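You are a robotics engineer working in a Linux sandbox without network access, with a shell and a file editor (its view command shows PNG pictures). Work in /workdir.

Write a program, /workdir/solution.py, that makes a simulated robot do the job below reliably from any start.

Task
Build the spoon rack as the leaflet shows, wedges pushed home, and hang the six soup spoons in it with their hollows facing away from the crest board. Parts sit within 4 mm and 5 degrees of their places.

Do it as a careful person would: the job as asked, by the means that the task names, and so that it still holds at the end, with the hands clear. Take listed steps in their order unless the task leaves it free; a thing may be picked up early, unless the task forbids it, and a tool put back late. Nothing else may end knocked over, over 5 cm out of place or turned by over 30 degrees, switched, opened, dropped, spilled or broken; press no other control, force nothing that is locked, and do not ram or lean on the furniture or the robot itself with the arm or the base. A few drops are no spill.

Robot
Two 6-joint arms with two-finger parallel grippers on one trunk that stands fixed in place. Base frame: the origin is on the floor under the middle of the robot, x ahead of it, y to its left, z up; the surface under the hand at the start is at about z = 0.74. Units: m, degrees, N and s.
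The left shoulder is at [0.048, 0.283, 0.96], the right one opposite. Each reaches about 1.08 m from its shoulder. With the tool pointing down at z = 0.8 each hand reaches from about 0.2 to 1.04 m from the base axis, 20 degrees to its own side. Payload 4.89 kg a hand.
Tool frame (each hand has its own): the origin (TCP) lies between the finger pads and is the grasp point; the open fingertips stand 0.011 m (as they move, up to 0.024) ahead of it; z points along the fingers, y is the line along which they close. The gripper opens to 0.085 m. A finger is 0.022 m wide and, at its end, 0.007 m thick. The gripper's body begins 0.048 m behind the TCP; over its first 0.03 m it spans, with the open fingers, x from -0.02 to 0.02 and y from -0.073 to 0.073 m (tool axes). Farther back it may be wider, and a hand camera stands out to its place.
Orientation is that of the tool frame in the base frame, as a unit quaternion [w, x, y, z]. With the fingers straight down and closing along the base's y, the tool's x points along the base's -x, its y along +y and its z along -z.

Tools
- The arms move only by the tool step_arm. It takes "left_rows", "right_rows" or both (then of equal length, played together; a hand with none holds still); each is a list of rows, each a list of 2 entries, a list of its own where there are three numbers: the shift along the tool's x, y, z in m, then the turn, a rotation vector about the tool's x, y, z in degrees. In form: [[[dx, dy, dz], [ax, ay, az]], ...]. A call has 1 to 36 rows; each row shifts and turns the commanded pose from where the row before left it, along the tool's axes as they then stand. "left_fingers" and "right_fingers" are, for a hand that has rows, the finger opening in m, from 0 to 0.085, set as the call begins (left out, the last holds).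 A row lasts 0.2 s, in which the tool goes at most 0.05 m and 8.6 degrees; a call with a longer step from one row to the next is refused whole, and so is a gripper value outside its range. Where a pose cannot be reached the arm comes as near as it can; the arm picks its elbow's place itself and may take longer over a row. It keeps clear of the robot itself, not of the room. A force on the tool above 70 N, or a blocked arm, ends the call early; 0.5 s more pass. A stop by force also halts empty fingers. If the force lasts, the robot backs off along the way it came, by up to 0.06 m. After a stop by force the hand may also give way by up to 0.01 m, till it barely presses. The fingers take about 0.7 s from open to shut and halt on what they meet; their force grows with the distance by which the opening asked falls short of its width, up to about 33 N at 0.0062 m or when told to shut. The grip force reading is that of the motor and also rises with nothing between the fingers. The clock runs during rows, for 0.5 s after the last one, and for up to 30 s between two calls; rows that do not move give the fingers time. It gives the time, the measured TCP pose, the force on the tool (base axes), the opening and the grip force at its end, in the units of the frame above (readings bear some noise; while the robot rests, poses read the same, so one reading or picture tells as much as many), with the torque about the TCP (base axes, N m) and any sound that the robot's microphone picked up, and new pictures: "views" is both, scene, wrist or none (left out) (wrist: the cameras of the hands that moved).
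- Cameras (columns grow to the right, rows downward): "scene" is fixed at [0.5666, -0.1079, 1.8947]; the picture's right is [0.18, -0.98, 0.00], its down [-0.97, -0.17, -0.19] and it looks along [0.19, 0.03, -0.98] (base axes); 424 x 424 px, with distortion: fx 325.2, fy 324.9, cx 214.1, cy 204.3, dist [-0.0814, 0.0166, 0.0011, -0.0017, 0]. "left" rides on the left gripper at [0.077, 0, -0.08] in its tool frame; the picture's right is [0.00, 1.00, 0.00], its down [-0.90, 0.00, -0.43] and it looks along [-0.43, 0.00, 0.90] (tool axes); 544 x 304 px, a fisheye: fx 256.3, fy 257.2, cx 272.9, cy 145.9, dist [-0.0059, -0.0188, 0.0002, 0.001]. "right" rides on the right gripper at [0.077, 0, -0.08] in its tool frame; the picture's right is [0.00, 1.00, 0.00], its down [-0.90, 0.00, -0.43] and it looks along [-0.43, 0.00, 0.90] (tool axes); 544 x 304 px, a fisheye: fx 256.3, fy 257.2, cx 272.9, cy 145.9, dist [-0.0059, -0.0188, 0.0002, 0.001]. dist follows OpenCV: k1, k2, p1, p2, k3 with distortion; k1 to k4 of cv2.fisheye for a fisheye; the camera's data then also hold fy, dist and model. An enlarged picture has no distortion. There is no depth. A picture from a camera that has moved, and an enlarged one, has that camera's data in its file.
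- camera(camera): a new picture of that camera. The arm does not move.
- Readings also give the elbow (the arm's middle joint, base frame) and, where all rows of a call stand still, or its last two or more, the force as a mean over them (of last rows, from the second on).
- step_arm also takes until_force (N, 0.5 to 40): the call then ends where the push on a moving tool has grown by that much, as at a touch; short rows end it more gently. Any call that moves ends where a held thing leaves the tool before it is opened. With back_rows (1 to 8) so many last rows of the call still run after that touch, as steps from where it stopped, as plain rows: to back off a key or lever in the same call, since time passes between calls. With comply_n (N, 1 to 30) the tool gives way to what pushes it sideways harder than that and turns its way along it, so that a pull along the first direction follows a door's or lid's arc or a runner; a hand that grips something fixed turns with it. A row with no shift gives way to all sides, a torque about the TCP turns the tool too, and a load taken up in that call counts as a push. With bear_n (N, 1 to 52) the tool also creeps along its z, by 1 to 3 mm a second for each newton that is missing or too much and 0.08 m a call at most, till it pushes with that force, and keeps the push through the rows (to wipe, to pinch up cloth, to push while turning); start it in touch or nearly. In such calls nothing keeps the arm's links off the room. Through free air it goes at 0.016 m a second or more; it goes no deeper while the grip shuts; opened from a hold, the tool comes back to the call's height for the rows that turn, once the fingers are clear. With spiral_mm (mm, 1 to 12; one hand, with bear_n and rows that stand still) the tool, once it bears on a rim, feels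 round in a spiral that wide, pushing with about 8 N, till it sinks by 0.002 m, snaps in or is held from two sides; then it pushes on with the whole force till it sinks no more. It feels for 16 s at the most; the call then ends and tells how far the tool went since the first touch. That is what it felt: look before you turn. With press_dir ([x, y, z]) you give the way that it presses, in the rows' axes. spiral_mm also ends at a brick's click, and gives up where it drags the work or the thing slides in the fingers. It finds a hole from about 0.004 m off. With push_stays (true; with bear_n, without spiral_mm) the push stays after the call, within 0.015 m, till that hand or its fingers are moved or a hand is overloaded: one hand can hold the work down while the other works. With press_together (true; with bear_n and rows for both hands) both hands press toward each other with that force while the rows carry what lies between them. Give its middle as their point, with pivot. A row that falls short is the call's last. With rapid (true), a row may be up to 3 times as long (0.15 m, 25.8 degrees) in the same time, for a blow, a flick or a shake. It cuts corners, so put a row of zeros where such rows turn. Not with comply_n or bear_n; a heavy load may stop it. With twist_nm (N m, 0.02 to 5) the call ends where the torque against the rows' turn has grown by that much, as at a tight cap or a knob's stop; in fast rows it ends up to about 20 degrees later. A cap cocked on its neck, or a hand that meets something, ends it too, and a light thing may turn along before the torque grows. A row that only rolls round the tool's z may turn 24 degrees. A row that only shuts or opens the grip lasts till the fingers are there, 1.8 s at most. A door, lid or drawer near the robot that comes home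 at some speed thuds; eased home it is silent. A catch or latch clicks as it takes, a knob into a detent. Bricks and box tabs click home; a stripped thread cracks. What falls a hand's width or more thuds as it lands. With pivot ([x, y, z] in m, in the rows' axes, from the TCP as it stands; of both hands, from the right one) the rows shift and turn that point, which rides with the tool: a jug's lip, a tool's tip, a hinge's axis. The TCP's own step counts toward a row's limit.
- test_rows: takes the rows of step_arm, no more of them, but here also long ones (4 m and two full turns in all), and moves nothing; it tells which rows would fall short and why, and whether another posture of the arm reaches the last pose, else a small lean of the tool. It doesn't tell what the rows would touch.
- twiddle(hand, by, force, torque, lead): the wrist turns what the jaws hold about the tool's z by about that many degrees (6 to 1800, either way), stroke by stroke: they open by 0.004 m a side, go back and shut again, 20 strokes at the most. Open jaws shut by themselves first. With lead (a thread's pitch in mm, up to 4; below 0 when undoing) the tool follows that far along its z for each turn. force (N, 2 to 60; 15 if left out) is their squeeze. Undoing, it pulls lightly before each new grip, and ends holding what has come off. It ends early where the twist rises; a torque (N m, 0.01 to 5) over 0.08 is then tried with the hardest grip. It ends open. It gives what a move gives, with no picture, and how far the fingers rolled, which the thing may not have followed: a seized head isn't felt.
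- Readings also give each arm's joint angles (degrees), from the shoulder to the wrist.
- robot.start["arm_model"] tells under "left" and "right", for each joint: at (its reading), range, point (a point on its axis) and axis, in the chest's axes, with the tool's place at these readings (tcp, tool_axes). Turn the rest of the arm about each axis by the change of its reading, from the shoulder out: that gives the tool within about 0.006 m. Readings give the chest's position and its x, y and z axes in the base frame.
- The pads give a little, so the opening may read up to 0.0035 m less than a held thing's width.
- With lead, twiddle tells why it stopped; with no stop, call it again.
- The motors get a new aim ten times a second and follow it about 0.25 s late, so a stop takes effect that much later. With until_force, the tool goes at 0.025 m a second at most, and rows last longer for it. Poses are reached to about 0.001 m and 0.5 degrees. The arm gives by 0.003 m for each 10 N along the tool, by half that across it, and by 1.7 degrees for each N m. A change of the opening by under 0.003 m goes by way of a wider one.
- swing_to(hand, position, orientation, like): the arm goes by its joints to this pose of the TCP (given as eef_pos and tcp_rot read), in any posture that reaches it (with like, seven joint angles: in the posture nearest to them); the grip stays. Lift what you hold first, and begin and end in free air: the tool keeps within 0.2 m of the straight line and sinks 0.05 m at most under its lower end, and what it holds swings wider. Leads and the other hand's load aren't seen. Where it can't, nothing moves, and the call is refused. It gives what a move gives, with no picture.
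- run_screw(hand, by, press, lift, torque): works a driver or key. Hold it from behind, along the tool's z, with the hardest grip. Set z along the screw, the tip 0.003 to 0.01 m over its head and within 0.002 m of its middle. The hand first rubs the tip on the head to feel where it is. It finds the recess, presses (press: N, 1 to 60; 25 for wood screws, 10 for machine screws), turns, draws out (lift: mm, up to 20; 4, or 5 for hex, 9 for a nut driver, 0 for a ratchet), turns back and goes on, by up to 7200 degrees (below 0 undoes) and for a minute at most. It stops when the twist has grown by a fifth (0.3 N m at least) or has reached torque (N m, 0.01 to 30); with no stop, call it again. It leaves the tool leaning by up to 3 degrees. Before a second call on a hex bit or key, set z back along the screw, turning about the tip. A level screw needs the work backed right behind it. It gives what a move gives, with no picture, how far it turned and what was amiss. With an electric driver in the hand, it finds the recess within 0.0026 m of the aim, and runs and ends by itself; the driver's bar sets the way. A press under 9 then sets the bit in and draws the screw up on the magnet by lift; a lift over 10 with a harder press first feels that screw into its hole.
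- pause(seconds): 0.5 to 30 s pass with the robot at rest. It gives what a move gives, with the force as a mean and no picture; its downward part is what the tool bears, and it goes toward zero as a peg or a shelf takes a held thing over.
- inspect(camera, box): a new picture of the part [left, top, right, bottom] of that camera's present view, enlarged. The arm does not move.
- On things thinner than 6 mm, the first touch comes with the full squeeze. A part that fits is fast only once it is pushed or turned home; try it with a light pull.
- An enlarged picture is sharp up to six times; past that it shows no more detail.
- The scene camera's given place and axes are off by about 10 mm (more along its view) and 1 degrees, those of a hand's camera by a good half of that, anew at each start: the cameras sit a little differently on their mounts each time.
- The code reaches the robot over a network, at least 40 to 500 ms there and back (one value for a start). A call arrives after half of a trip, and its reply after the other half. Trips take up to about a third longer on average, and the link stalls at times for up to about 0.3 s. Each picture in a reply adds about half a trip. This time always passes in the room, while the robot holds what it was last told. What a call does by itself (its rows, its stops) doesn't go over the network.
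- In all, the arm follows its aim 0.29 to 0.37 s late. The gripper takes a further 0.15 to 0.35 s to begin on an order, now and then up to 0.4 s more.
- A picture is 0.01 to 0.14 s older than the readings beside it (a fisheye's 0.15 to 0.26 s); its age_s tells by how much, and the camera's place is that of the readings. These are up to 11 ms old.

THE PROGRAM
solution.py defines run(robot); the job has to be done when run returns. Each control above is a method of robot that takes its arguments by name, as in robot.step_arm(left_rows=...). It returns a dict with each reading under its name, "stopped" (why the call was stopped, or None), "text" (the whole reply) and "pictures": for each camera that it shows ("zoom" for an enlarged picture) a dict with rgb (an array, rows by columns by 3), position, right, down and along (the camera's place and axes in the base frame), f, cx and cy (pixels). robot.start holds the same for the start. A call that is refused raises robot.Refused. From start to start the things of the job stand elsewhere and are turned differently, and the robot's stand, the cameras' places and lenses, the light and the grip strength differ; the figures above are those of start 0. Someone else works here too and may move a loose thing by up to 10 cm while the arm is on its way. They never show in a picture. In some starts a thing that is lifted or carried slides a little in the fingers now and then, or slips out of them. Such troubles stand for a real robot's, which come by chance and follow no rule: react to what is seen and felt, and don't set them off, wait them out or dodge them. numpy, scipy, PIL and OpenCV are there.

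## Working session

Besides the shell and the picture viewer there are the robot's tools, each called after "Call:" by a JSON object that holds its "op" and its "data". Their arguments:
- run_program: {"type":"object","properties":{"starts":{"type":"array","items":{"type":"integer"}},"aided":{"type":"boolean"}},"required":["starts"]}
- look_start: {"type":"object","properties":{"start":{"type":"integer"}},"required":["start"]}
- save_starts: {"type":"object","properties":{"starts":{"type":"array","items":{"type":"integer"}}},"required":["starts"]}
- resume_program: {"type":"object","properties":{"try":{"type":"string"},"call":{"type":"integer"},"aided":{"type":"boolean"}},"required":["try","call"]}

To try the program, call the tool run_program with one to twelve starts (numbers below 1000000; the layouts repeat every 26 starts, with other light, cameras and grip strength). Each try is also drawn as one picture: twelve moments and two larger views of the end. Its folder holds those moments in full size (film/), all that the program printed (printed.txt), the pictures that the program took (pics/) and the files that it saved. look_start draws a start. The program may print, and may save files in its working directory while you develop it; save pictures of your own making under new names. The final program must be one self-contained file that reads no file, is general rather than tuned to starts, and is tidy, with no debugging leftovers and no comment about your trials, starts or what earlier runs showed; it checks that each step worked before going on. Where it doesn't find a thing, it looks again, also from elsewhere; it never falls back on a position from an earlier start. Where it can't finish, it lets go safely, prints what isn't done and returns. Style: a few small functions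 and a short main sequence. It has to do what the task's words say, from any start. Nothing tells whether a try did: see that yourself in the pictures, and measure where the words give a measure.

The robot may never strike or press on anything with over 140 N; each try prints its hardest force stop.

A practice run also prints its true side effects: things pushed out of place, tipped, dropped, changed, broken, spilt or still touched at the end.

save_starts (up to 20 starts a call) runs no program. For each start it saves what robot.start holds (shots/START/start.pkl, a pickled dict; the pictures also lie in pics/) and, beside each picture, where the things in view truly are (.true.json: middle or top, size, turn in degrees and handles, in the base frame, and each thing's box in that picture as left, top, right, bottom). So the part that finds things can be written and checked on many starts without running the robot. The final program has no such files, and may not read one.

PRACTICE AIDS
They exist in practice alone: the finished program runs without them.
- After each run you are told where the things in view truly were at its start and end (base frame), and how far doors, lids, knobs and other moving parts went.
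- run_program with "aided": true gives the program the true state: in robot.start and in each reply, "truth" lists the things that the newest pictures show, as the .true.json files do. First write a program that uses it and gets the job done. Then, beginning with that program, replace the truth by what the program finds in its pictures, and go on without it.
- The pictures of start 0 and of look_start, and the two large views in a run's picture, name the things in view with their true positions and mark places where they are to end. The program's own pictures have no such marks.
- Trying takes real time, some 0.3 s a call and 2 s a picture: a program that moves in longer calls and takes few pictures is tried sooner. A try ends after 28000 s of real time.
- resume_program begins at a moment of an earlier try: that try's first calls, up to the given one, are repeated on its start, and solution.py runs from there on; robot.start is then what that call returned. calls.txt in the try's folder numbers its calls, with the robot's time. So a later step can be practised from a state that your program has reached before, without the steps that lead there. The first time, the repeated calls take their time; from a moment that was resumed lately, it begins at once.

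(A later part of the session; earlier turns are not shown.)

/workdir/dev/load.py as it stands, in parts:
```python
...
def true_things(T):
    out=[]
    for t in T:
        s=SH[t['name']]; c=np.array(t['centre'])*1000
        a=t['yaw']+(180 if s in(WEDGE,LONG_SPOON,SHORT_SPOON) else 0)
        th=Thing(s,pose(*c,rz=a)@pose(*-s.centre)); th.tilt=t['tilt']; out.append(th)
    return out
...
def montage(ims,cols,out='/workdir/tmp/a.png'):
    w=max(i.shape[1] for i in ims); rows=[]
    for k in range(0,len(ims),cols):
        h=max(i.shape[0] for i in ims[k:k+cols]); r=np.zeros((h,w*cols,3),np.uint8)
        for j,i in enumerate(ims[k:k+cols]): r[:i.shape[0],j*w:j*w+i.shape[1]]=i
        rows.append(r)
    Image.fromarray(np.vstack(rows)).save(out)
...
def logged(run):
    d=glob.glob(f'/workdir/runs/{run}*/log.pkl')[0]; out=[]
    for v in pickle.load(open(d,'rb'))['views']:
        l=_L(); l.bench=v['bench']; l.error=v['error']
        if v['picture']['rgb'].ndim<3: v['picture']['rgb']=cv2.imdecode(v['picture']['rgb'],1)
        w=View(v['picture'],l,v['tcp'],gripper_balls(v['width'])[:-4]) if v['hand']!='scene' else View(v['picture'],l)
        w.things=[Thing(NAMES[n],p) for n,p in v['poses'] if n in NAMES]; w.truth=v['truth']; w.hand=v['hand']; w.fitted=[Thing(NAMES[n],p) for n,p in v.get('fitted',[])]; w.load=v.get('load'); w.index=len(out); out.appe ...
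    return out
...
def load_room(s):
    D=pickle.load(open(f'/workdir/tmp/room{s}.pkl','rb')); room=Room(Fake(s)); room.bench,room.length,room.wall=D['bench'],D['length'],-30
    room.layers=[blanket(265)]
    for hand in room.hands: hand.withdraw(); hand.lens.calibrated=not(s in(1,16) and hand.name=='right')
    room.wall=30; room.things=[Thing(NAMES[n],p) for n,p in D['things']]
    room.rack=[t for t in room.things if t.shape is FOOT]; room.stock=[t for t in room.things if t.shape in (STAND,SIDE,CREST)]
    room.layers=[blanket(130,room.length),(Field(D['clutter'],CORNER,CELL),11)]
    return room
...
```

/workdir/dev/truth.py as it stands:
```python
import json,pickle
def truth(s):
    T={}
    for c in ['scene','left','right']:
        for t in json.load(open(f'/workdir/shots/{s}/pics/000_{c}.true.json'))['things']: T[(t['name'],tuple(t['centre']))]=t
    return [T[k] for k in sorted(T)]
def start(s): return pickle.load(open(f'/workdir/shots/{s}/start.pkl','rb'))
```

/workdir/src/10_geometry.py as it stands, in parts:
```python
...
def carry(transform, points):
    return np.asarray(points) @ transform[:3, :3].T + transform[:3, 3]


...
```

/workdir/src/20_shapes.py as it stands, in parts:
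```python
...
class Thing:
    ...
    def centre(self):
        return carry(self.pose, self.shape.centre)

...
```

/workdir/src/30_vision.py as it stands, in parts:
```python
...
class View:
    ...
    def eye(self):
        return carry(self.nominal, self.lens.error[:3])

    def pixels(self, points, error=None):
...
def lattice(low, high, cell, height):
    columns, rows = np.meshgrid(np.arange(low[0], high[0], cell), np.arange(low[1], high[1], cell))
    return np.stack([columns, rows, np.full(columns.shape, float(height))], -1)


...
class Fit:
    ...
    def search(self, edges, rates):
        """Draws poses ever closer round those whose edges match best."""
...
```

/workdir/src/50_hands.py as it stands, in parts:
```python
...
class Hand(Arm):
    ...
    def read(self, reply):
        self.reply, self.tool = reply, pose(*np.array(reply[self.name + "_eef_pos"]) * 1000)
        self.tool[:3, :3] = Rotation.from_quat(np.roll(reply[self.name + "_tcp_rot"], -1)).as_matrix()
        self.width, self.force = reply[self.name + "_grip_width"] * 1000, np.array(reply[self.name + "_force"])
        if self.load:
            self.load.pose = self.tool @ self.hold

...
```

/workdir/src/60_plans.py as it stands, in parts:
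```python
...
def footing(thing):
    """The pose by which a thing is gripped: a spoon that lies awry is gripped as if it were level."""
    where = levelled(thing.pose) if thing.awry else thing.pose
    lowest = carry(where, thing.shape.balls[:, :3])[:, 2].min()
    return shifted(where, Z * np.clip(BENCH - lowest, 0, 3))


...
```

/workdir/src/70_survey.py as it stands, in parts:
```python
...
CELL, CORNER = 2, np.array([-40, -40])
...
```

View /workdir/tmp/a.png

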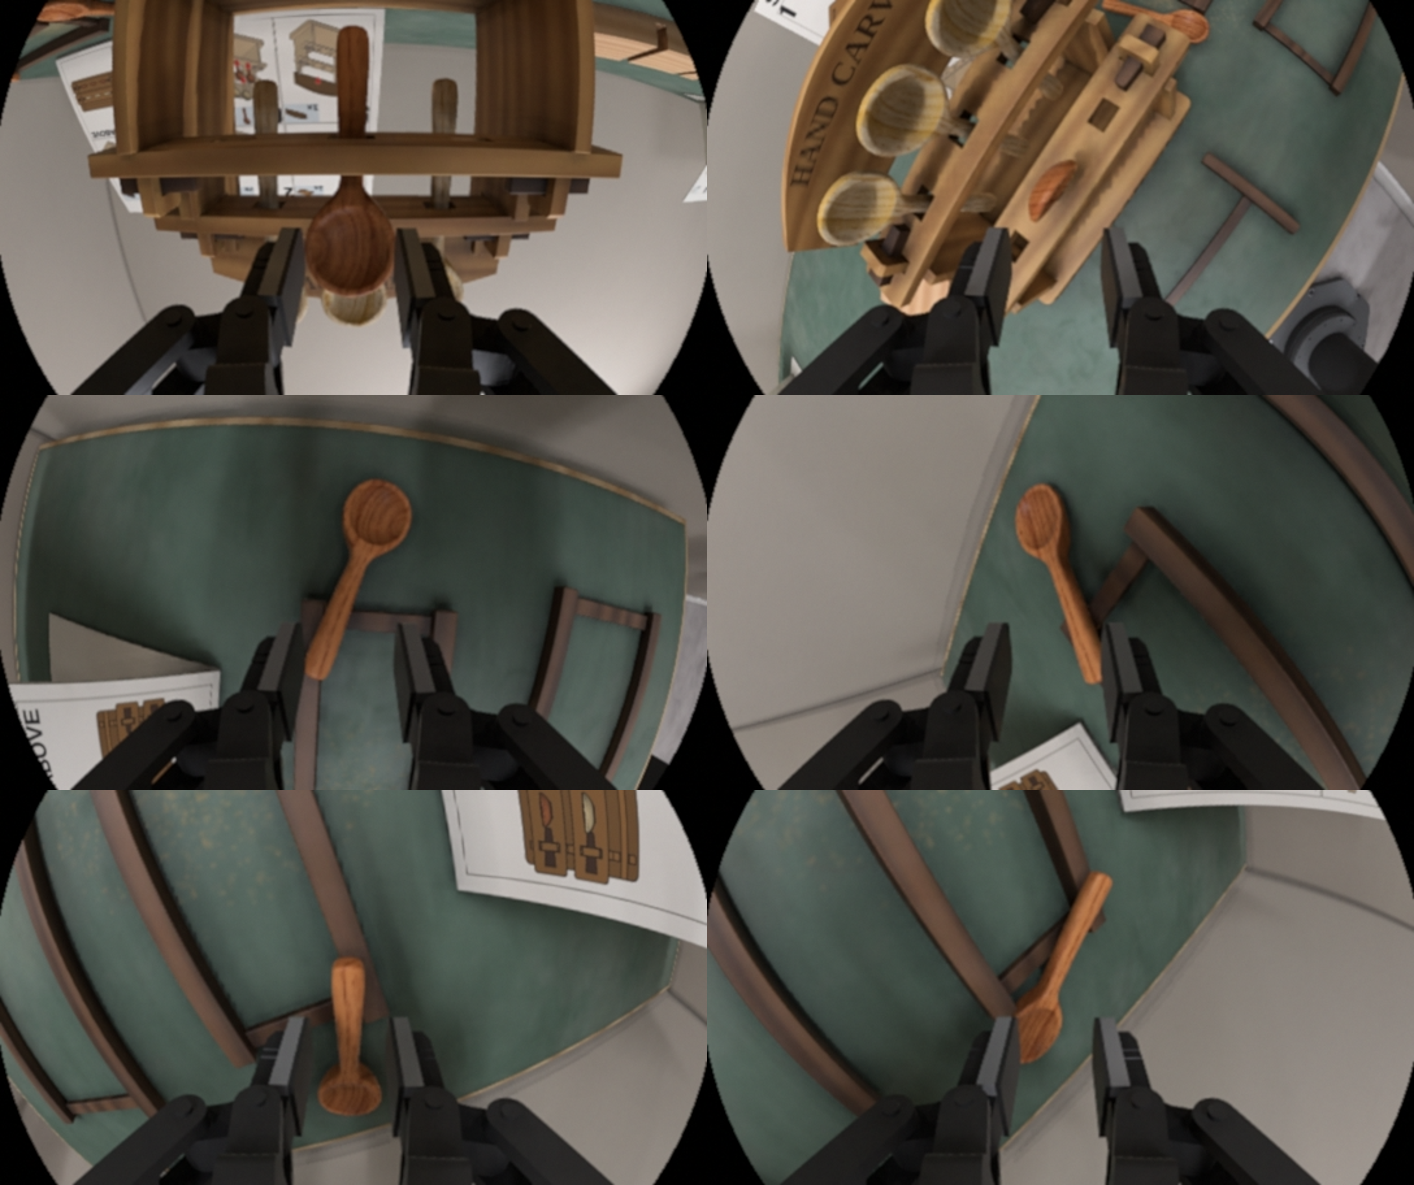

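```bash
cd /workdir; python - <<'E'
import glob,re
for f in sorted(glob.glob('runs/01[5-7]_start*/log.txt')):
    L=open(f).read().split('\n')
    for i,l in enumerate(L):
        if l.startswith(' - grasp') and 'spoon' in l:
            for j in range(i,min(i+14,len(L))):
                if 'open 0.0' in L[j]:
                    tb=[x for x in L[i:j] if 'TRUE-belief' in x]
                    m=re.search(r'(long|short).*(left|right) (w\d+ at\[.*?\] lean\d+ tw\d+)',l)
                    print(f[5:17],m.group(1),m.group(3),'|',re.search(r'at \[.*?\]',L[j]).group(0)[-7:],re.search(r'err \[.*?\]',L[j]).group(0),re.search(r'w[\d.]+',L[j][L[j].index(' F '):]).group(0),tb[-1][tb[-1].index('TRUE'):][12:] if tb else ''); break
E
```

```text
015_start0/l long w25 at[46  0 -4] lean0 tw0 |  779.5] err [-0.8 -0.2 -0.1] w25.1 [0.1 0.5 0. ] yaw 0.0 tilt 0/4
015_start0/l long w25 at[51  0  3] lean40 tw0 |  774.8] err [ 0.4 -0.3 -0. ] w23.7 [-0.  -1.  -1.9] yaw 0.4 tilt 3/4
015_start0/l long w25 at[46  0 -3] lean10 tw0 |  779.2] err [0.2 0.1 0. ] w25.0 [-1.1  0.7  2.1] yaw 0.2 tilt 0/15
015_start0/l long w25 at[51  0  3] lean40 tw0 |  767.8] err [ 0.8 -0.9  1. ] w24.1 [0.4 0.4 2. ] yaw 0.7 tilt 0/17
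015_start0/l long w25 at[51  0  3] lean40 tw0 |  766.7] err [0.5 0.5 0.1] w24.3 [0.8 0.4 2.1] yaw -0.4 tilt 0/23
015_start0/l long w25 at[51  0  3] lean40 tw0 |  766.6] err [ 0.2 -0.3  0.7] w24.1 [ 0.9 -0.6  2.7] yaw -0.6 tilt 0/23
015_start0/l long w25 at[51  0  3] lean40 tw0 |  771.6] err [-0.5  0.4  0.5] w23.5 [ 0.6 -0.3 -0.3] yaw 0.5 tilt 0/3
015_start0/l short w21 at[44  0 -2] lean12 tw25 |  781.1] err [-0.5  0.6 -0.6] w18.8 [ 0.1 -0.1 -1.3] yaw -0.4 tilt 0/4
015_start0/l short w23 at[38  0 -3] lean10 tw0 |  768.9] err [ 0.  -0.5 -0.2] w23.2 [ 0.6 -0.8  0.1] yaw 0.4 tilt 0/4
015_start0/l short w23 at[38  0 -3] lean10 tw0 |  782.5] err [1.2 0.3 0.1] w23.8 [ 0.5 -0.3 -1.6] yaw 0.2 tilt 0/5
015_start0/l short w41 at[4 0 2] lean36 tw25 |  778.2] err [0.4 0.  5.7] w6.9 [-0.4 -0.4 -2.8] yaw -0.7 tilt 0/6
015_start0/l short w41 at[4 0 2] lean36 tw0 |  777.3] err [-1.   0.4  4.7] w10.8 [-0.7 -0.1 -1.3] yaw -0.2 tilt 0/4
015_start0/l short w23 at[43  0  3] lean40 tw0 |  769.2] err [-1.6 -0.4 -0.6] w22.2 [ 0.1 -0.8 -1. ] yaw 0.3 tilt 0/8
015_start0/l short w21 at[43  0  0] lean24 tw25 |  775.4] err [0.2 1.1 4.3] w0.1 [ 0.3 -0.3 -1.6] yaw 0.9 tilt 0/5
017_start17/ long w25 at[46  0 -5] lean0 tw0 |  778.3] err [0.3 0.  0.1] w24.9 [-0.6  0.1 -0.2] yaw 0.1 tilt 0/4
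017_start17/ long w25 at[51  0  2] lean40 tw0 |  780. ] err [-0.8 -0.3  0.2] w24.5 [-1.  -0.5  0.5] yaw 0.2 tilt 0/2
017_start17/ long w25 at[51  0  2] lean40 tw0 |  780.7] err [ 0.4 -0.5  0.5] w23.7 [-0.2 -0.3  0.2] yaw 0.2 tilt 0/1
017_start17/ short w23 at[43  0  2] lean40 tw0 |  780.9] err [ 0.7 -0.3 -0.1] w22.4 [ 0.7  0.2 -0.8] yaw 0.3 tilt 0/0
017_start17/ short w15 at[87  0 -3] lean12 tw0 |  766.1] err [-0.6 -0.4 -0.5] w15.4 [ 0.  -0.1 -0. ] yaw 0.4 tilt 0/0
017_start17/ short w23 at[43  0  2] lean40 tw0 |  765.9] err [ 0.1 -0.1 -0.4] w22.6 [-0.4 -0.4  0. ] yaw 0.0 tilt 0/0
017_start17/ short w17 at[56  0  1] lean36 tw25 |  767.8] err [0.2 0.1 1.3] w13.5 [ 0.1 -0.2  0. ] yaw 0.1 tilt 0/0
017_start17/ short w23 at[43  0  2] lean40 tw0 |  767. ] err [-0.8 -1.4 -0.3] w22.3 [ 0.4 -0.5 -0. ] yaw -0.0 tilt 0/0
017_start18/ short w23 at[38  0 -5] lean0 tw0 |  778.4] err [ 0.1 -0.5 -0.3] w23.2 [0.6 0.2 0.1] yaw -0.0 tilt 0/0
017_start18/ long w25 at[46  0 -5] lean0 tw0 |  778.5] err [-0.9  0.3  0.4] w24.6 [-0.5  0.   0.3] yaw 0.1 tilt 0/1
017_start18/ long w25 at[49  0  0] lean30 tw0 |  781.4] err [-0.5  0.  -0.1] w24.5 [-0.1 -0.1  0.2] yaw 0.1 tilt 0/1
017_start18/ long w15 at[88  0 -1] lean24 tw25 |  768. ] err [0.8 0.5 0.2] w13.8 [-0.6 -0.4 -0. ] yaw 0.3 tilt 0/0
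017_start18/ long w25 at[51  0  2] lean40 tw0 |  766.1] err [ 1.  -0.3 -0.4] w24.3 [-0.4 -1.  -0. ] yaw 0.2 tilt 0/0
017_start18/ short w23 at[38  0 -3] lean10 tw0 |  766.4] err [0.2 0.6 0.2] w23.1 [ 0.6 -0.3 -0. ] yaw -0.4 tilt 0/0
017_start18/ short w23 at[38  0 -5] lean0 tw0 |  777.9] err [-0.4  0.1 -0.6] w23.1 [-0.3 -0.5  0.3] yaw -0.0 tilt 0/2
017_start18/ short w23 at[43  0  2] lean40 tw0 |  766. ] err [-0.5 -0.3 -0.7] w22.4 [ 0.4 -0.4 -0. ] yaw 0.1 tilt 0/0
017_start18/ short w23 at[43  0  2] lean40 tw0 |  766.5] err [-0.4  0.5  0.4] w22.8 [-0.1  0.1 -0. ] yaw -0.4 tilt 0/0
017_start18/ short w23 at[38  0 -5] lean0 tw0 |  779.1] err [-0.5 -0.1  0. ] w23.7 [-0.8  0.1  0.2] yaw -0.2 tilt 0/1
017_start18/ short w23 at[43  0  2] lean40 tw0 |  766.4] err [-0.2 -0.6 -0.3] w23.0 [-0.   0.2  0. ] yaw -0.1 tilt 0/0
017_start21/ long w25 at[46  0 -5] lean0 tw0 |  779.3] err [0.2 0.1 0.6] w24.7 [ 0.2 -0.   0.2] yaw 0.3 tilt 0/1
017_start21/ long w25 at[51  0  2] lean40 tw0 |  779.8] err [ 0.5 -0.5 -0.2] w24.5 [-0.4 -0.3  0.3] yaw 0.2 tilt 0/5
017_start21/ long w25 at[46  0 -1] lean24 tw25 |  780.3] err [-0.1 -0.5 -0.4] w25.5 [-0.5 -0.5 -0.3] yaw 0.8 tilt 1/3
017_start21/ long w25 at[51  0  2] lean40 tw0 |  766.1] err [-0.1 -0.2  0.1] w24.5 [ 0.2  0.9 -0. ] yaw -0.5 tilt 0/0
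017_start21/ short w23 at[38  0 -3] lean10 tw0 |  780.6] err [-0.4  0.5  0.5] w23.5 [ 0.3  0.1 -0.1] yaw 0.5 tilt 0/2
017_start21/ short w15 at[87  0 -3] lean12 tw0 |  786.5] err [0.7 0.6 3. ] w0.0 [-0.4  0.1  0.1] yaw 0.2 tilt 13/13
017_start21/ short w15 at[87  0 -3] lean12 tw0 |  786.7] err [0.2 1.  3.2] w0.0 [0.  0.  0.2] yaw 0.3 tilt 11/10
017_start9/l long w25 at[46  0 -5] lean0 tw0 |  778.9] err [-0.8 -0.7 -0.6] w25.4 [-0.6 -0.3 -0.3] yaw -0.0 tilt 0/2
017_start9/l long w25 at[51  0  2] lean40 tw0 |  780.5] err [ 0.4 -0.4  0.2] w24.2 [-0.6 -0.4 -0.1] yaw 0.6 tilt 0/3
017_start9/l long w25 at[51  0  2] lean40 tw0 |  776.9] err [-0.3  0.2 -1.1] w24.4 [ 0.8 -0.8  0.6] yaw 0.3 tilt 10/8
017_start9/l short w23 at[40  0 -1] lean20 tw0 |  779.3] err [0.8 0.7 0.1] w22.6 [ 0.5 -0.4 -0.4] yaw -0.3 tilt 15/14
017_start9/l short w15 at[90  0 -1] lean24 tw0 |  768.1] err [0.5 0.1 1.1] w14.9 [ 0.5  0.2 -0. ] yaw 0.2 tilt 0/0
017_start9/l short w23 at[43  0  2] lean40 tw0 |  766.5] err [-0.5  0.   0.1] w22.1 [-0.2 -0.5 -0. ] yaw -0.2 tilt 0/0
017_start9/l short w23 at[38  0 -3] lean10 tw0 |  776.6] err [0.9 1.  5.1] w11.5 [-1.1 -1.5  4.3] yaw -1.1 tilt 29/12
017_start9/l short w23 at[38  0 -3] lean10 tw0 |  778.7] err [ 1.1 -0.7  6.6] w11.5 [-0.6  0.3 -0.8] yaw -0.1 tilt 39/40
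```

```bash
cd /workdir; export OMP_NUM_THREADS=1; awk '/^== fill 14 /,0' runs/017_start9/log.txt | grep -v "^     r.*n[0-9]*   at" | cut -c1-165 | head -48; cat tmp/v.py
```

```text
== fill 14 a short spoon #469 cpu336
 - locate short cherry spoon [ 910.7 -325.4  750.9] #469 cpu345
     l #470 t1537 n14   at [ 472.7  286.1 1117.1] err [1.2 0.1 0.3] 0.4 F [-0.5  0.   0.1] w32.7   
   fit short cherry spoon [126, 127] sup 0.70 seen 250 [-0.7  1.4 -2.5 11.6  1.3  0.1] TRUE-belief [-1.2 -1.3  4.5] yaw -1.1 tilt 30/13
   fit short cherry spoon [126, 127] sup 0.69 seen 242 [-0.2  1.3  2.   0.   0.9 -0.9] TRUE-belief [ 0.1 -0.7 -0.3] yaw -0.5 tilt 30/28
   fit short cherry spoon [126, 127] sup 0.63 seen 250 [-0.7  2.6 -1.5 35.   0.6  0.2] TRUE-belief [-1.4 -1.3  4.6] yaw -0.9 tilt 30/8
 - grasp short cherry spoon right w23 at[38  0 -3] lean10 tw0 cam[ 1. -0.] cost 3.6 to [661.1 110.  -26.2] #474 cpu354
     r #475 t1570 n33 open 39.0  at [ 901.6 -316.5  810.9] err [ 0.7 -0.5  0.1] 0.3 F [-0.1  0.8 -1.1] w39.4   
   fit short cherry spoon [128] sup 0.55 seen 134 [ 0.6 -0.5  1.4  0.2  0.1 -0.2] TRUE-belief [-0.4 -0.7  3.3] yaw -0.9 tilt 30/13
   fit short cherry spoon [126, 127, 128] sup 0.61 seen 383 [-0.  -0.   0.1  0.8  0.1  0.1] TRUE-belief [-1.2 -1.4  4.3] yaw -1.2 tilt 30/13
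     r #480 t1582 n5  {'until_force': 5} at [ 912.8 -320.   777.1] err [ 0.6  0.4 -0.2] 0.3 F [-0.4 -0.1  2.2] w39.4 stopped in row 5 (right hand): the force on the 
     r #481 t1584 n1 open 39.0  at [ 912.7 -319.8  777.2] err [ 0.5  0.6 -0.1] 0.2 F [ 0.   0.4 -0.7] w39.4   
!! TROUBLE the fingers did not get hold of the short cherry spoon
== review  #482 cpu355
     l #496 t1629 n6   at [ 670.7  417.9 1060.6] err [0.5 2.2 1.9] 0.2 F [-0.7 -1.   0.9] w32.7   
== fill 14 a short spoon #497 cpu367
 - locate short cherry spoon [ 910.8 -325.4  752. ] #497 cpu372
     l #498 t1648 n6   at [ 472.9  285.3 1115.9] err [ 1.4 -0.7 -0.9] 0.4 F [-0.3 -0.5  0. ] w32.7   
   fit short cherry spoon [136, 137] sup 0.70 seen 254 [-0.6  1.3 -3.5 10.4  1.   0.1] TRUE-belief [-1.1 -1.3  4.5] yaw -1.1 tilt 29/12
   fit short cherry spoon [136, 137] sup 0.68 seen 246 [-0.1  0.7  1.1  0.3  0.9 -1. ] TRUE-belief [ 0.1 -0.6 -0.3] yaw -0.4 tilt 29/29
   fit short cherry spoon [136, 137] sup 0.50 seen 253 [-0.1  4.  -1.6 14.2 -0.1 -1.5] TRUE-belief [-2.6 -0.6  4.3] yaw 0.4 tilt 29/14
 - grasp short cherry spoon right w23 at[38  0 -3] lean10 tw0 cam[ 1. -0.] cost 3.6 to [661.1 110.  -26.2] #502 cpu378
     r #503 t1676 n33 open 39.0  at [ 902.2 -316.5  809.9] err [ 0.2 -0.5 -1.1] 0.2 F [-0.3  0.2  1. ] w39.4   
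   fit short cherry spoon [138] sup 0.49 seen 134 [-0.4 -0.2  0.5  0.1 -0.2 -0.2] TRUE-belief [-0.9 -1.7  4. ] yaw -0.9 tilt 29/12
   fit short cherry spoon [136, 137, 138] sup 0.63 seen 388 [-0.2  0.   0.2  0.6  0.1  0. ] TRUE-belief [-1.1 -1.5  4.3] yaw -1.1 tilt 29/12
     r #507 t1685 n5  {'until_force': 5} at [ 909.3 -318.6  772.4] err [0.6 0.8 0.5] 0.3 F [-0.2 -0.8  1.1] w39.4   
     r #509 t1689 n1 open 0.0  at [ 909.  -319.9  776.6] err [0.9 1.  5.1] 0.8 F [-1.1  0.  10.6] w11.5   
     r #510 t1692 n1 open 39.0  at [ 908.9 -320.   775.7] err [0.8 0.9 4.2] 0.8 F [ 0.6  0.3 -0.5] w39.1   
!! TROUBLE the fingers did not get hold of the short cherry spoon
== review  #511 cpu378
     l #525 t1740 n6   at [ 669.4  416.3 1058.6] err [-0.8  0.6 -0.1] 0.2 F [ 0.  -0.4  0. ] w32.7   
== fill 14 a short spoon #526 cpu396
 - locate short cherry spoon [ 910.8 -326.6  750.3] #526 cpu402
     l #527 t1769 n6   at [ 471.4  286.  1116.7] err [-0.1  0.  -0.1] 0.4 F [0.  0.1 0. ] w32.7   
   fit short cherry spoon [146, 147] sup 0.56 seen 252 [-0.2 -0.1 -0.7  8.2  0.4  0.3] TRUE-belief [-1.7 -0.5  4.4] yaw -0.0 tilt 39/8
   fit short cherry spoon [146, 147] sup 0.64 seen 241 [ 0.8  1.1  4.4 11.4  4.5 -2.4] TRUE-belief [-0.5  0.4 -0.8] yaw -0.2 tilt 39/40
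   fit short cherry spoon [146, 147] sup 0.59 seen 251 [-0.  -0.3 -0.  30.7  1.4  1.5] TRUE-belief [-1.5 -0.4  3.6] yaw -0.9 tilt 39/4
 - grasp short cherry spoon right w23 at[38  0 -3] lean10 tw0 cam[ 1. -0.] cost 3.6 to [693.1 156.2  70.2] #531 cpu413
     r #532 t1804 n33 open 39.0  at [ 910.3 -320.5  814.9] err [ 0.1  0.4 -0.4] 0.3 F [ 0.   0.8 -0.2] w39.1   
   fit short cherry spoon [148] sup 0.69 seen 134 [-0.3  0.2  0.2 -0.3 -0.2  0.1] TRUE-belief [-0.6  0.1 -1.1] yaw -0.1 tilt 39/39
   fit short cherry spoon [146, 147, 148] sup 0.64 seen 374 [-0.1  0.   0.  -0.2  0.  -0.1] TRUE-belief [-0.6  0.3 -0.8] yaw -0.1 tilt 39/40
     r #537 t1816 n5  {'until_force': 5} at [ 909.5 -324.5  777.2] err [ 0.5 -1.4  1.2] 0.3 F [-0.7  0.5  0.7] w39.1   
     r #542 t1826 n1 open 0.0  at [ 910.7 -322.5  778.7] err [ 1.1 -0.7  6.6] 0.6 F [ 0.9 -0.1  9.6] w11.5   
     r #543 t1828 n1 open 39.0  at [ 910.5 -322.4  778.7] err [ 0.9 -0.6  6.6] 0.6 F [0.6 0.3 0.1] w39.2   
!! TROUBLE the fingers did not get hold of the short cherry spoon
== review  #544 cpu414
     l #558 t1874 n6   at [ 669.8  415.  1059.6] err [-0.4 -0.7  0.9] 0.5 F [ 0.2 -0.7  0.8] w32.7   
== fill 14 a short spoon #559 cpu429
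# v.py run cols scale idx...   (overlay of believed poses at the time of the picture)
exec(open('/workdir/dev/load.py').read())
V=logged(sys.argv[1]); ims=[]
for i in sys.argv[4:]:
    raw=i.endswith('r'); v=V[int(i.rstrip('r'))]
    im=draw(v,[] if raw else v.things,scale=float(sys.argv[3])); cv2.putText(im,i,(5,20),0,.7,(255,0,0),2); ims.append(im)
montage(ims,int(sys.argv[2]))
```

```bash
cd /workdir; export OMP_NUM_THREADS=1; python tmp/v.py 017_start9 2 1.3 126r 127r 128r 130r 146r 148r
```

```text
(no output)
```

View /workdir/tmp/a.png

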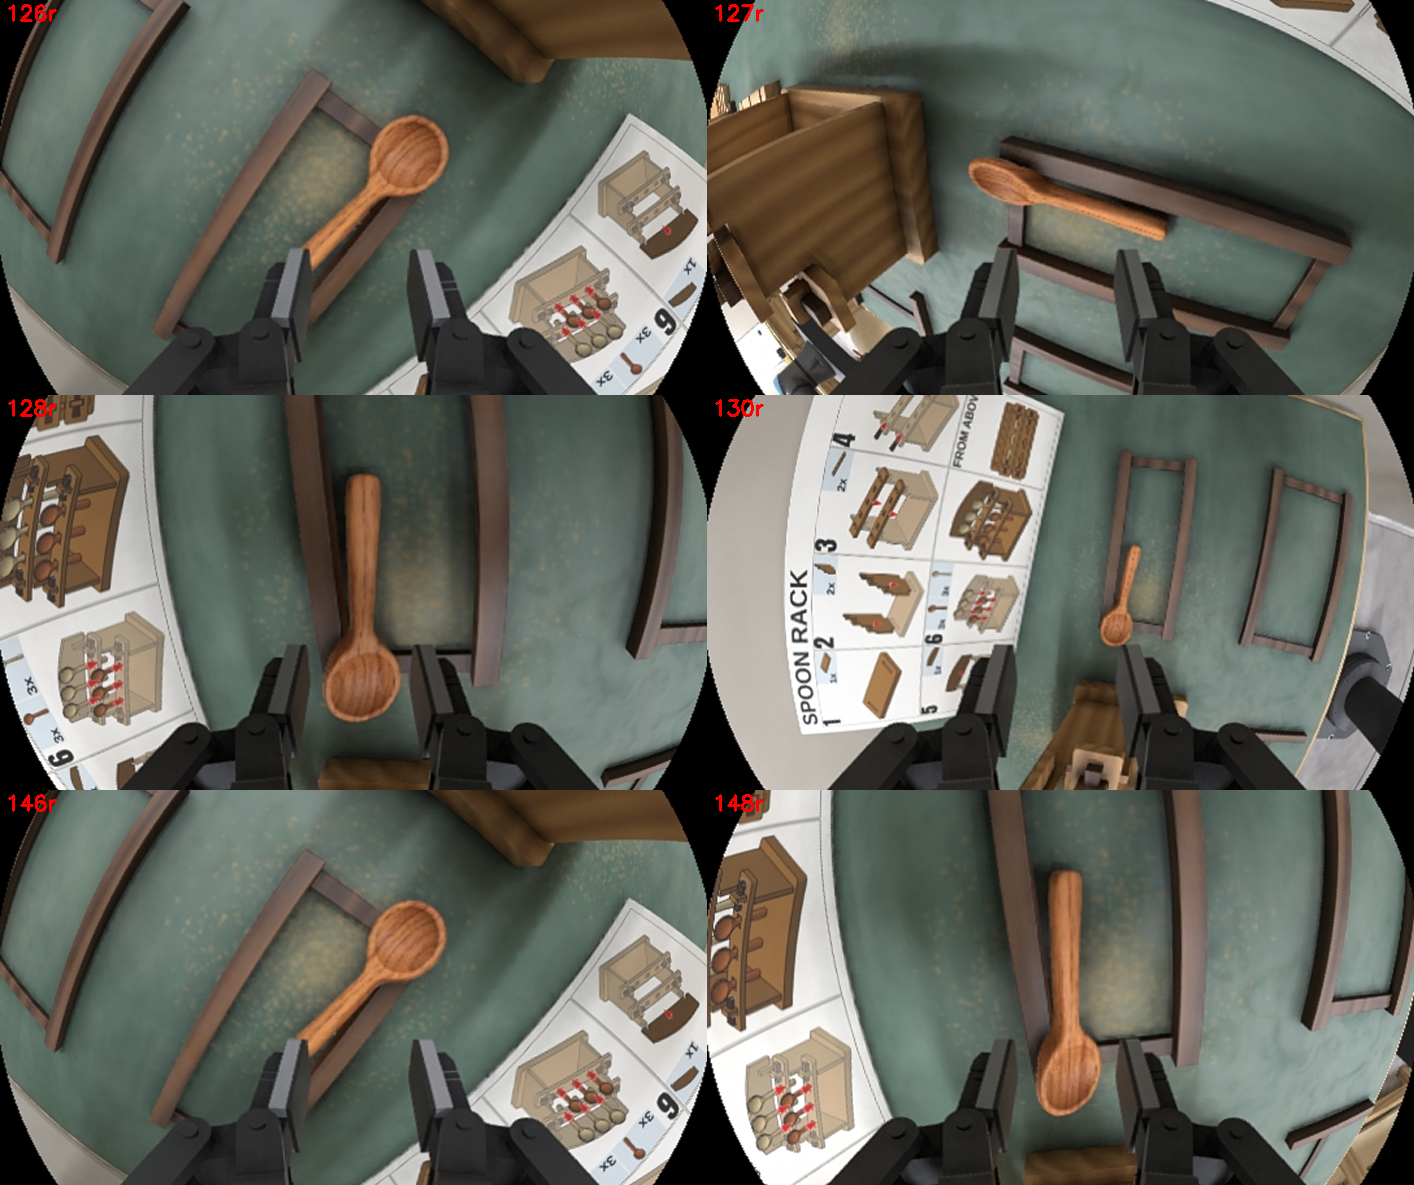

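```bash
cd /workdir; export OMP_NUM_THREADS=1; cp runs/017_start12/room.pkl tmp/room12.pkl; cat > tmp/t3.py <<'E'
exec(open('/workdir/dev/load.py').read())
ims=[]
for s in range(24):
    D=pickle.load(open(f'/workdir/tmp/room{s}.pkl','rb')); B=D['bench']
    c=D['clutter'][:230,:290]; im=cv2.resize(np.dstack([c*130]*3).astype(np.uint8),None,fx=1,fy=1,interpolation=cv2.INTER_NEAREST)
    im=np.ascontiguousarray(im.transpose(1,0,2)[::-1,::-1]); H,W=im.shape[:2]
    for t in true_things(truth(s)):
        P=(carry(inv(B)@t.pose,t.shape.points)[:,:2]-CORNER)/CELL
        col=(255,80,80) if t.tilt>5 else (255,255,0) if t.centre[2]>750 else (80,255,80)
        for p in P: cv2.circle(im,(int(W-1-p[1]),int(H-1-p[0])),0,col,-1)
        if t.tilt>5: p=P.mean(0); cv2.putText(im,'%d'%t.tilt,(int(W-p[1]+5),int(H-p[0])),0,.45,(255,255,255),1)
    cv2.putText(im,str(s),(5,20),0,.7,(0,200,255),2); ims.append(cv2.copyMakeBorder(im[10:],0,2,0,2,0,value=(0,0,200))); cv2.putText(ims[-1],str(s),(5,20),0,.7,(0,200,255),2)
montage(ims,6)
for s in (24,25): print(s,[(t.shape.name[:2],t.tilt,t.centre[2].round()) for t in true_things(truth(s)) if t.shape.bowl])
E
python tmp/t3.py
```

```text
24 [('lo', 0, np.float64(746.0)), ('lo', 0, np.float64(760.0)), ('lo', 0, np.float64(760.0)), ('sh', 0, np.float64(760.0)), ('sh', 41, np.float64(757.0)), ('sh', 0, np.float64(746.0))]
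25 [('lo', 13, np.float64(748.0)), ('lo', 0, np.float64(760.0)), ('lo', 9, np.float64(757.0)), ('sh', 15, np.float64(757.0)), ('sh', 4, np.float64(750.0)), ('sh', 0, np.float64(760.0))]
```

View /workdir/tmp/a.png

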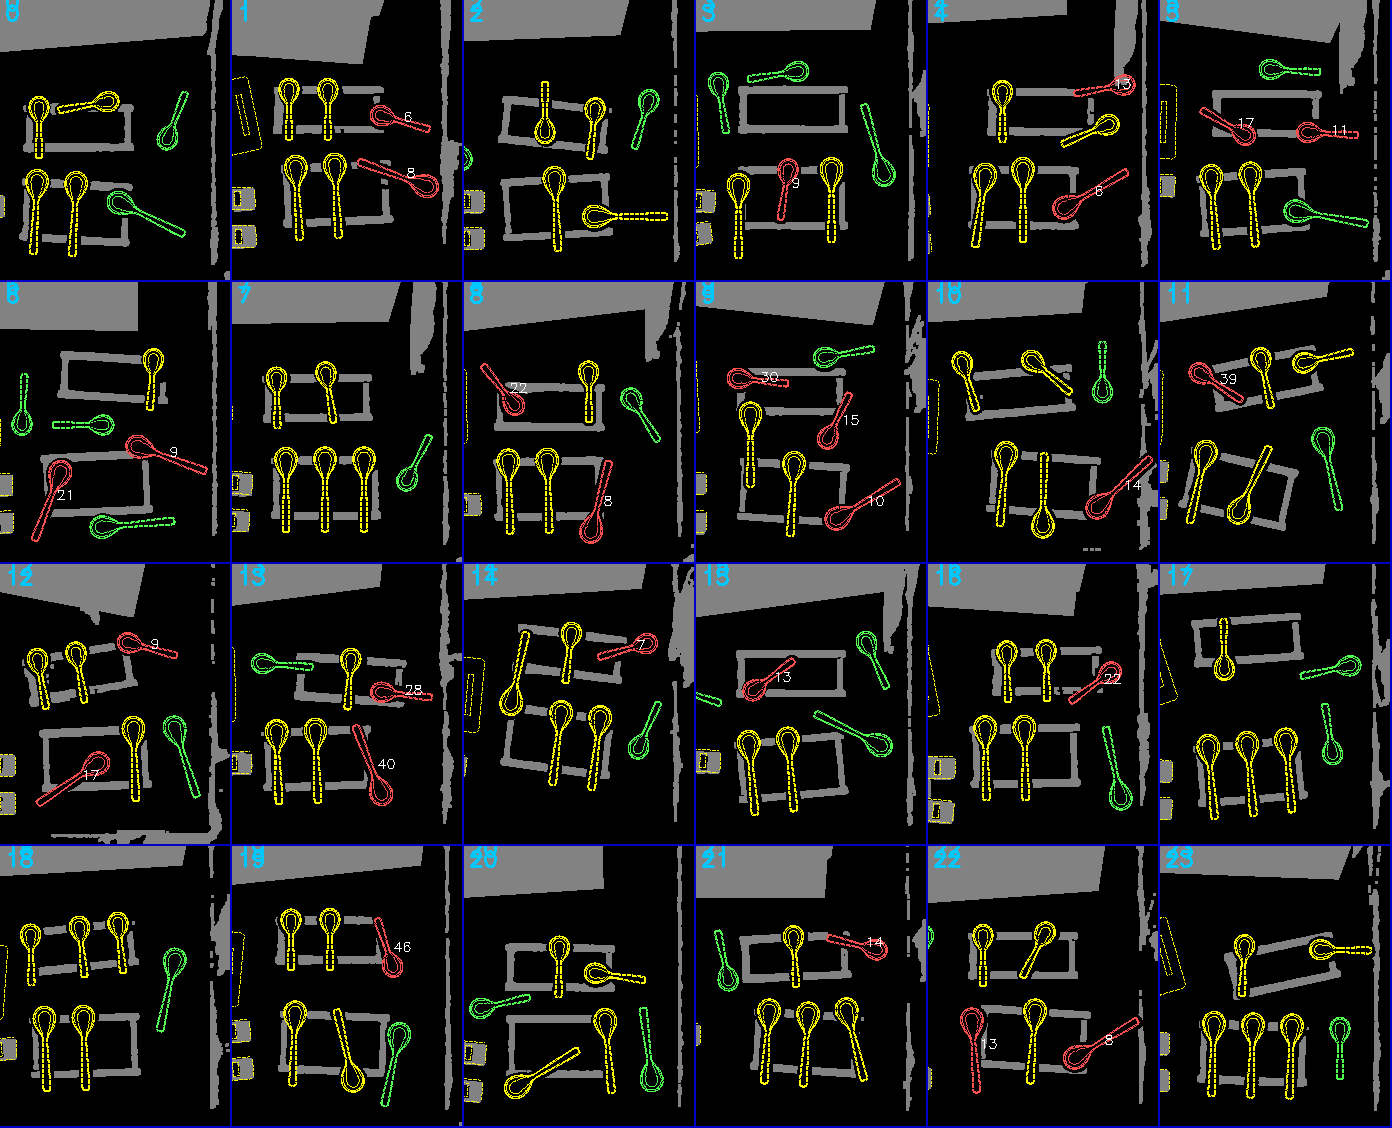

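```bash
cd /workdir; export OMP_NUM_THREADS=1
cat > tmp/t4.py <<'E'
exec(open('/workdir/dev/load.py').read())
V=logged('017_start17'); D=pickle.load(open('/workdir/runs/017_start17/log.pkl','rb'))
print([(v.index,v.hand[0],v.eye.round().astype(int).tolist()) for v in V[112:]])
V9=logged('017_start9'); print([(v.index,v.hand[0],v.eye.round().astype(int).tolist()) for v in V9[126:]])
def ortho(v,c,z,size=(300,300),cell=.4):
    P=lattice((c[0]-size[0]/2,c[1]-size[1]/2),(c[0]+size[0]/2,c[1]+size[1]/2),cell,z)
    return cv2.remap(v.picture['rgb'],v.pixels(P).astype(np.float32),None,cv2.INTER_CUBIC)
montage([ortho(V9[128],(890,-370),754,(200,300),.45),ortho(V9[127],(890,-370),754,(200,300),.45),ortho(V9[126],(890,-370),754,(200,300),.45)],3)
E
python tmp/t4.py
```

```text
[(112, 'r', [902, -487, 948]), (113, 'r', [749, -488, 874]), (114, 'r', [870, -339, 872]), (115, 'l', [628, 264, 937]), (116, 'l', [741, 159, 914]), (117, 'l', [705, 285, 912]), (118, 'l', [651, -37, 960]), (119, 'l', [622, -38, 909]), (120, 'l', [728, 6, 1088]), (121, 'r', [715, -483, 936]), (122, 'r', [884, -484, 912]), (123, 'r', [809, -472, 912]), (124, 'l', [605, 346, 938]), (125, 'l', [718, 243, 916]), (126, 'l', [657, 368, 913]), (127, 'l', [639, 71, 960]), (128, 'l', [605, 69, 901]), (129, 'l', [717, 112, 1084])]
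[(126, 'r', [853, -290, 934]), (127, 'r', [1009, -378, 913]), (128, 'r', [878, -389, 894]), (129, 'r', [738, -476, 1167]), (130, 'r', [873, -390, 1149]), (131, 'r', [741, -307, 1149]), (132, 'r', [927, -137, 1149]), (133, 'r', [810, 14, 1149]), (134, 'r', [875, 70, 1097]), (135, 'l', [608, 428, 1145]), (136, 'r', [855, -291, 937]), (137, 'r', [1009, -378, 911]), (138, 'r', [881, -389, 894]), (139, 'r', [739, -474, 1167]), (140, 'r', [877, -389, 1152]), (141, 'r', [740, -309, 1148]), (142, 'r', [928, -140, 1148]), (143, 'r', [811, 15, 1148]), (144, 'r', [872, 70, 1098]), (145, 'l', [607, 426, 1143]), (146, 'r', [854, -293, 933]), (147, 'r', [1010, -378, 912]), (148, 'r', [903, -396, 899]), (149, 'r', [742, -473, 1173]), (150, 'r', [876, -390, 1148]), (151, 'r', [740, -308, 1146]), (152, 'r', [928, -140, 1151]), (153, 'r', [812, 16, 1148]), (154, 'r', [875, 69, 1096]), (155, 'l', [607, 425, 1144]), (156, 'r', [621, -406, 1147]), (157, 'r', [747, -320, 1097]), (158, 'r', [618, -238, 1148]), (159, 'r', [928, -138, 1149]), (160, 'r', [811, 15, 1149]), (161, 'r', [876, 70, 1095]), (162, 'l', [609, 425, 1142])]
```

View /workdir/tmp/a.png

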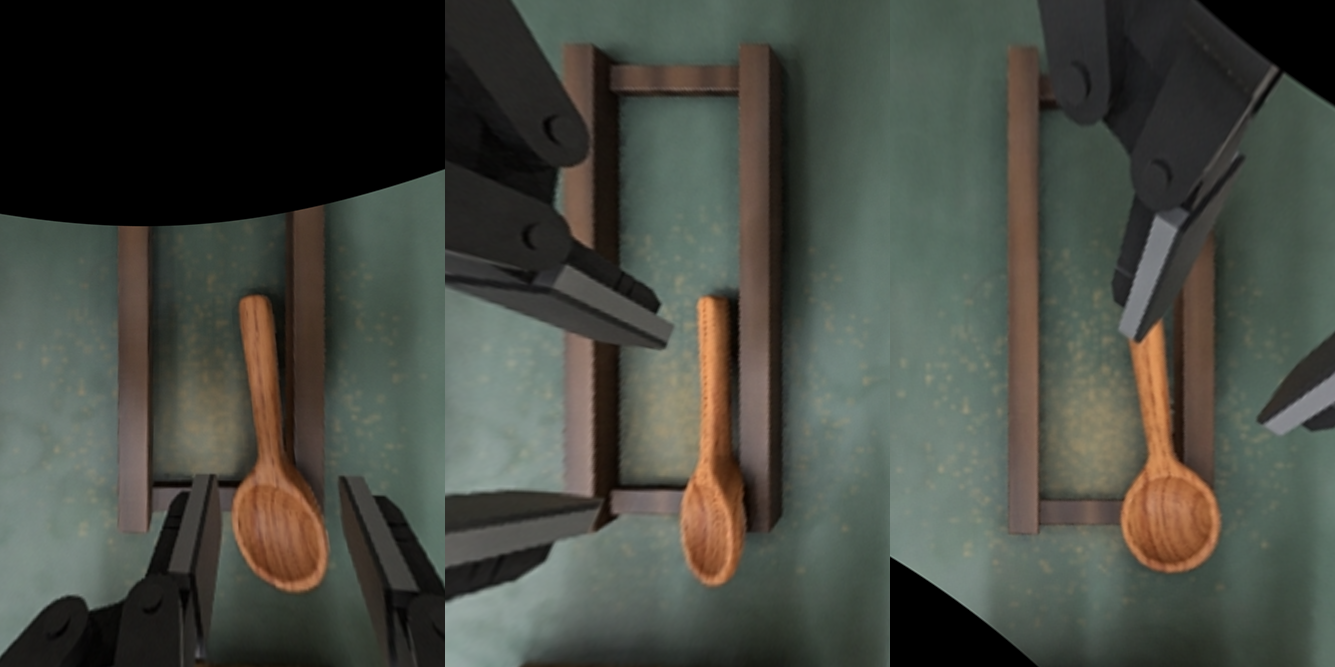

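```bash
cd /workdir; export OMP_NUM_THREADS=1; cat > tmp/t5.py <<'E'
exec(open('/workdir/dev/load.py').read())
V=logged('017_start17')
def ortho(v,c,z,size=(300,300),cell=.4):
    P=lattice((c[0]-size[0]/2,c[1]-size[1]/2),(c[0]+size[0]/2,c[1]+size[1]/2),cell,z)
    return cv2.remap(v.picture['rgb'],v.pixels(P).astype(np.float32),None,cv2.INTER_CUBIC)
print([(v.index,v.hand[0],v.eye.round().astype(int).tolist()) for v in V[36:60]])
print([(t.shape.name[:2],t.centre.round()) for t in V[20].things])
ims=[]
for i in (51,52,53,54): ims.append(ortho(V[i],(660,0),754,(240,320),.6))
for i in (50,51,52,113): ims.append(ortho(V[i],(740,-330),754,(240,320),.6))
montage(ims,4)
E
python tmp/t5.py
```

```text
[(36, 'l', [694, -36, 1031]), (37, 'l', [600, 147, 933]), (38, 'l', [693, -116, 901]), (39, 'l', [779, 105, 1020]), (40, 'l', [778, 105, 993]), (41, 'l', [817, -44, 1078]), (42, 'l', [698, -84, 1018]), (43, 'l', [632, 113, 986]), (44, 'l', [618, -139, 887]), (45, 'l', [831, 127, 1058]), (46, 'l', [830, 133, 1030]), (47, 'l', [909, 24, 1129]), (48, 'r', [611, -415, 1152]), (49, 'r', [879, -330, 1152]), (50, 'r', [746, -246, 1152]), (51, 'r', [928, -81, 1151]), (52, 'r', [743, 50, 1151]), (53, 'r', [871, 126, 1097]), (54, 'l', [632, 424, 1155]), (55, 'l', [726, 429, 907]), (56, 'l', [848, 421, 847]), (57, 'l', [667, 445, 890]), (58, 'r', [630, 423, 896]), (59, 'r', [679, 421, 895])]
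[('fo', array([875., -42., 751.])), ('st', array([939., 292., 754.])), ('si', array([941., 291., 852.])), ('si', array([912., 217., 852.])), ('cr', array([968., 366., 791.])), ('le', array([1171., -252.,  865.])), ('sh', array([701., -37., 760.])), ('sh', array([625., -36., 760.])), ('lo', array([ 701., -405.,  757.])), ('lo', array([ 694., -327.,  760.])), ('lo', array([ 687., -249.,  760.])), ('sh', array([ 942., -275.,  760.])), ('sh', array([ 770., -483.,  755.])), ('sh', array([ 901., -488.,  750.])), ('we', array([744., 301., 746.])), ('we', array([653., 289., 746.])), ('we', array([723., 427., 745.])), ('we', array([702., 148., 746.]))]
```

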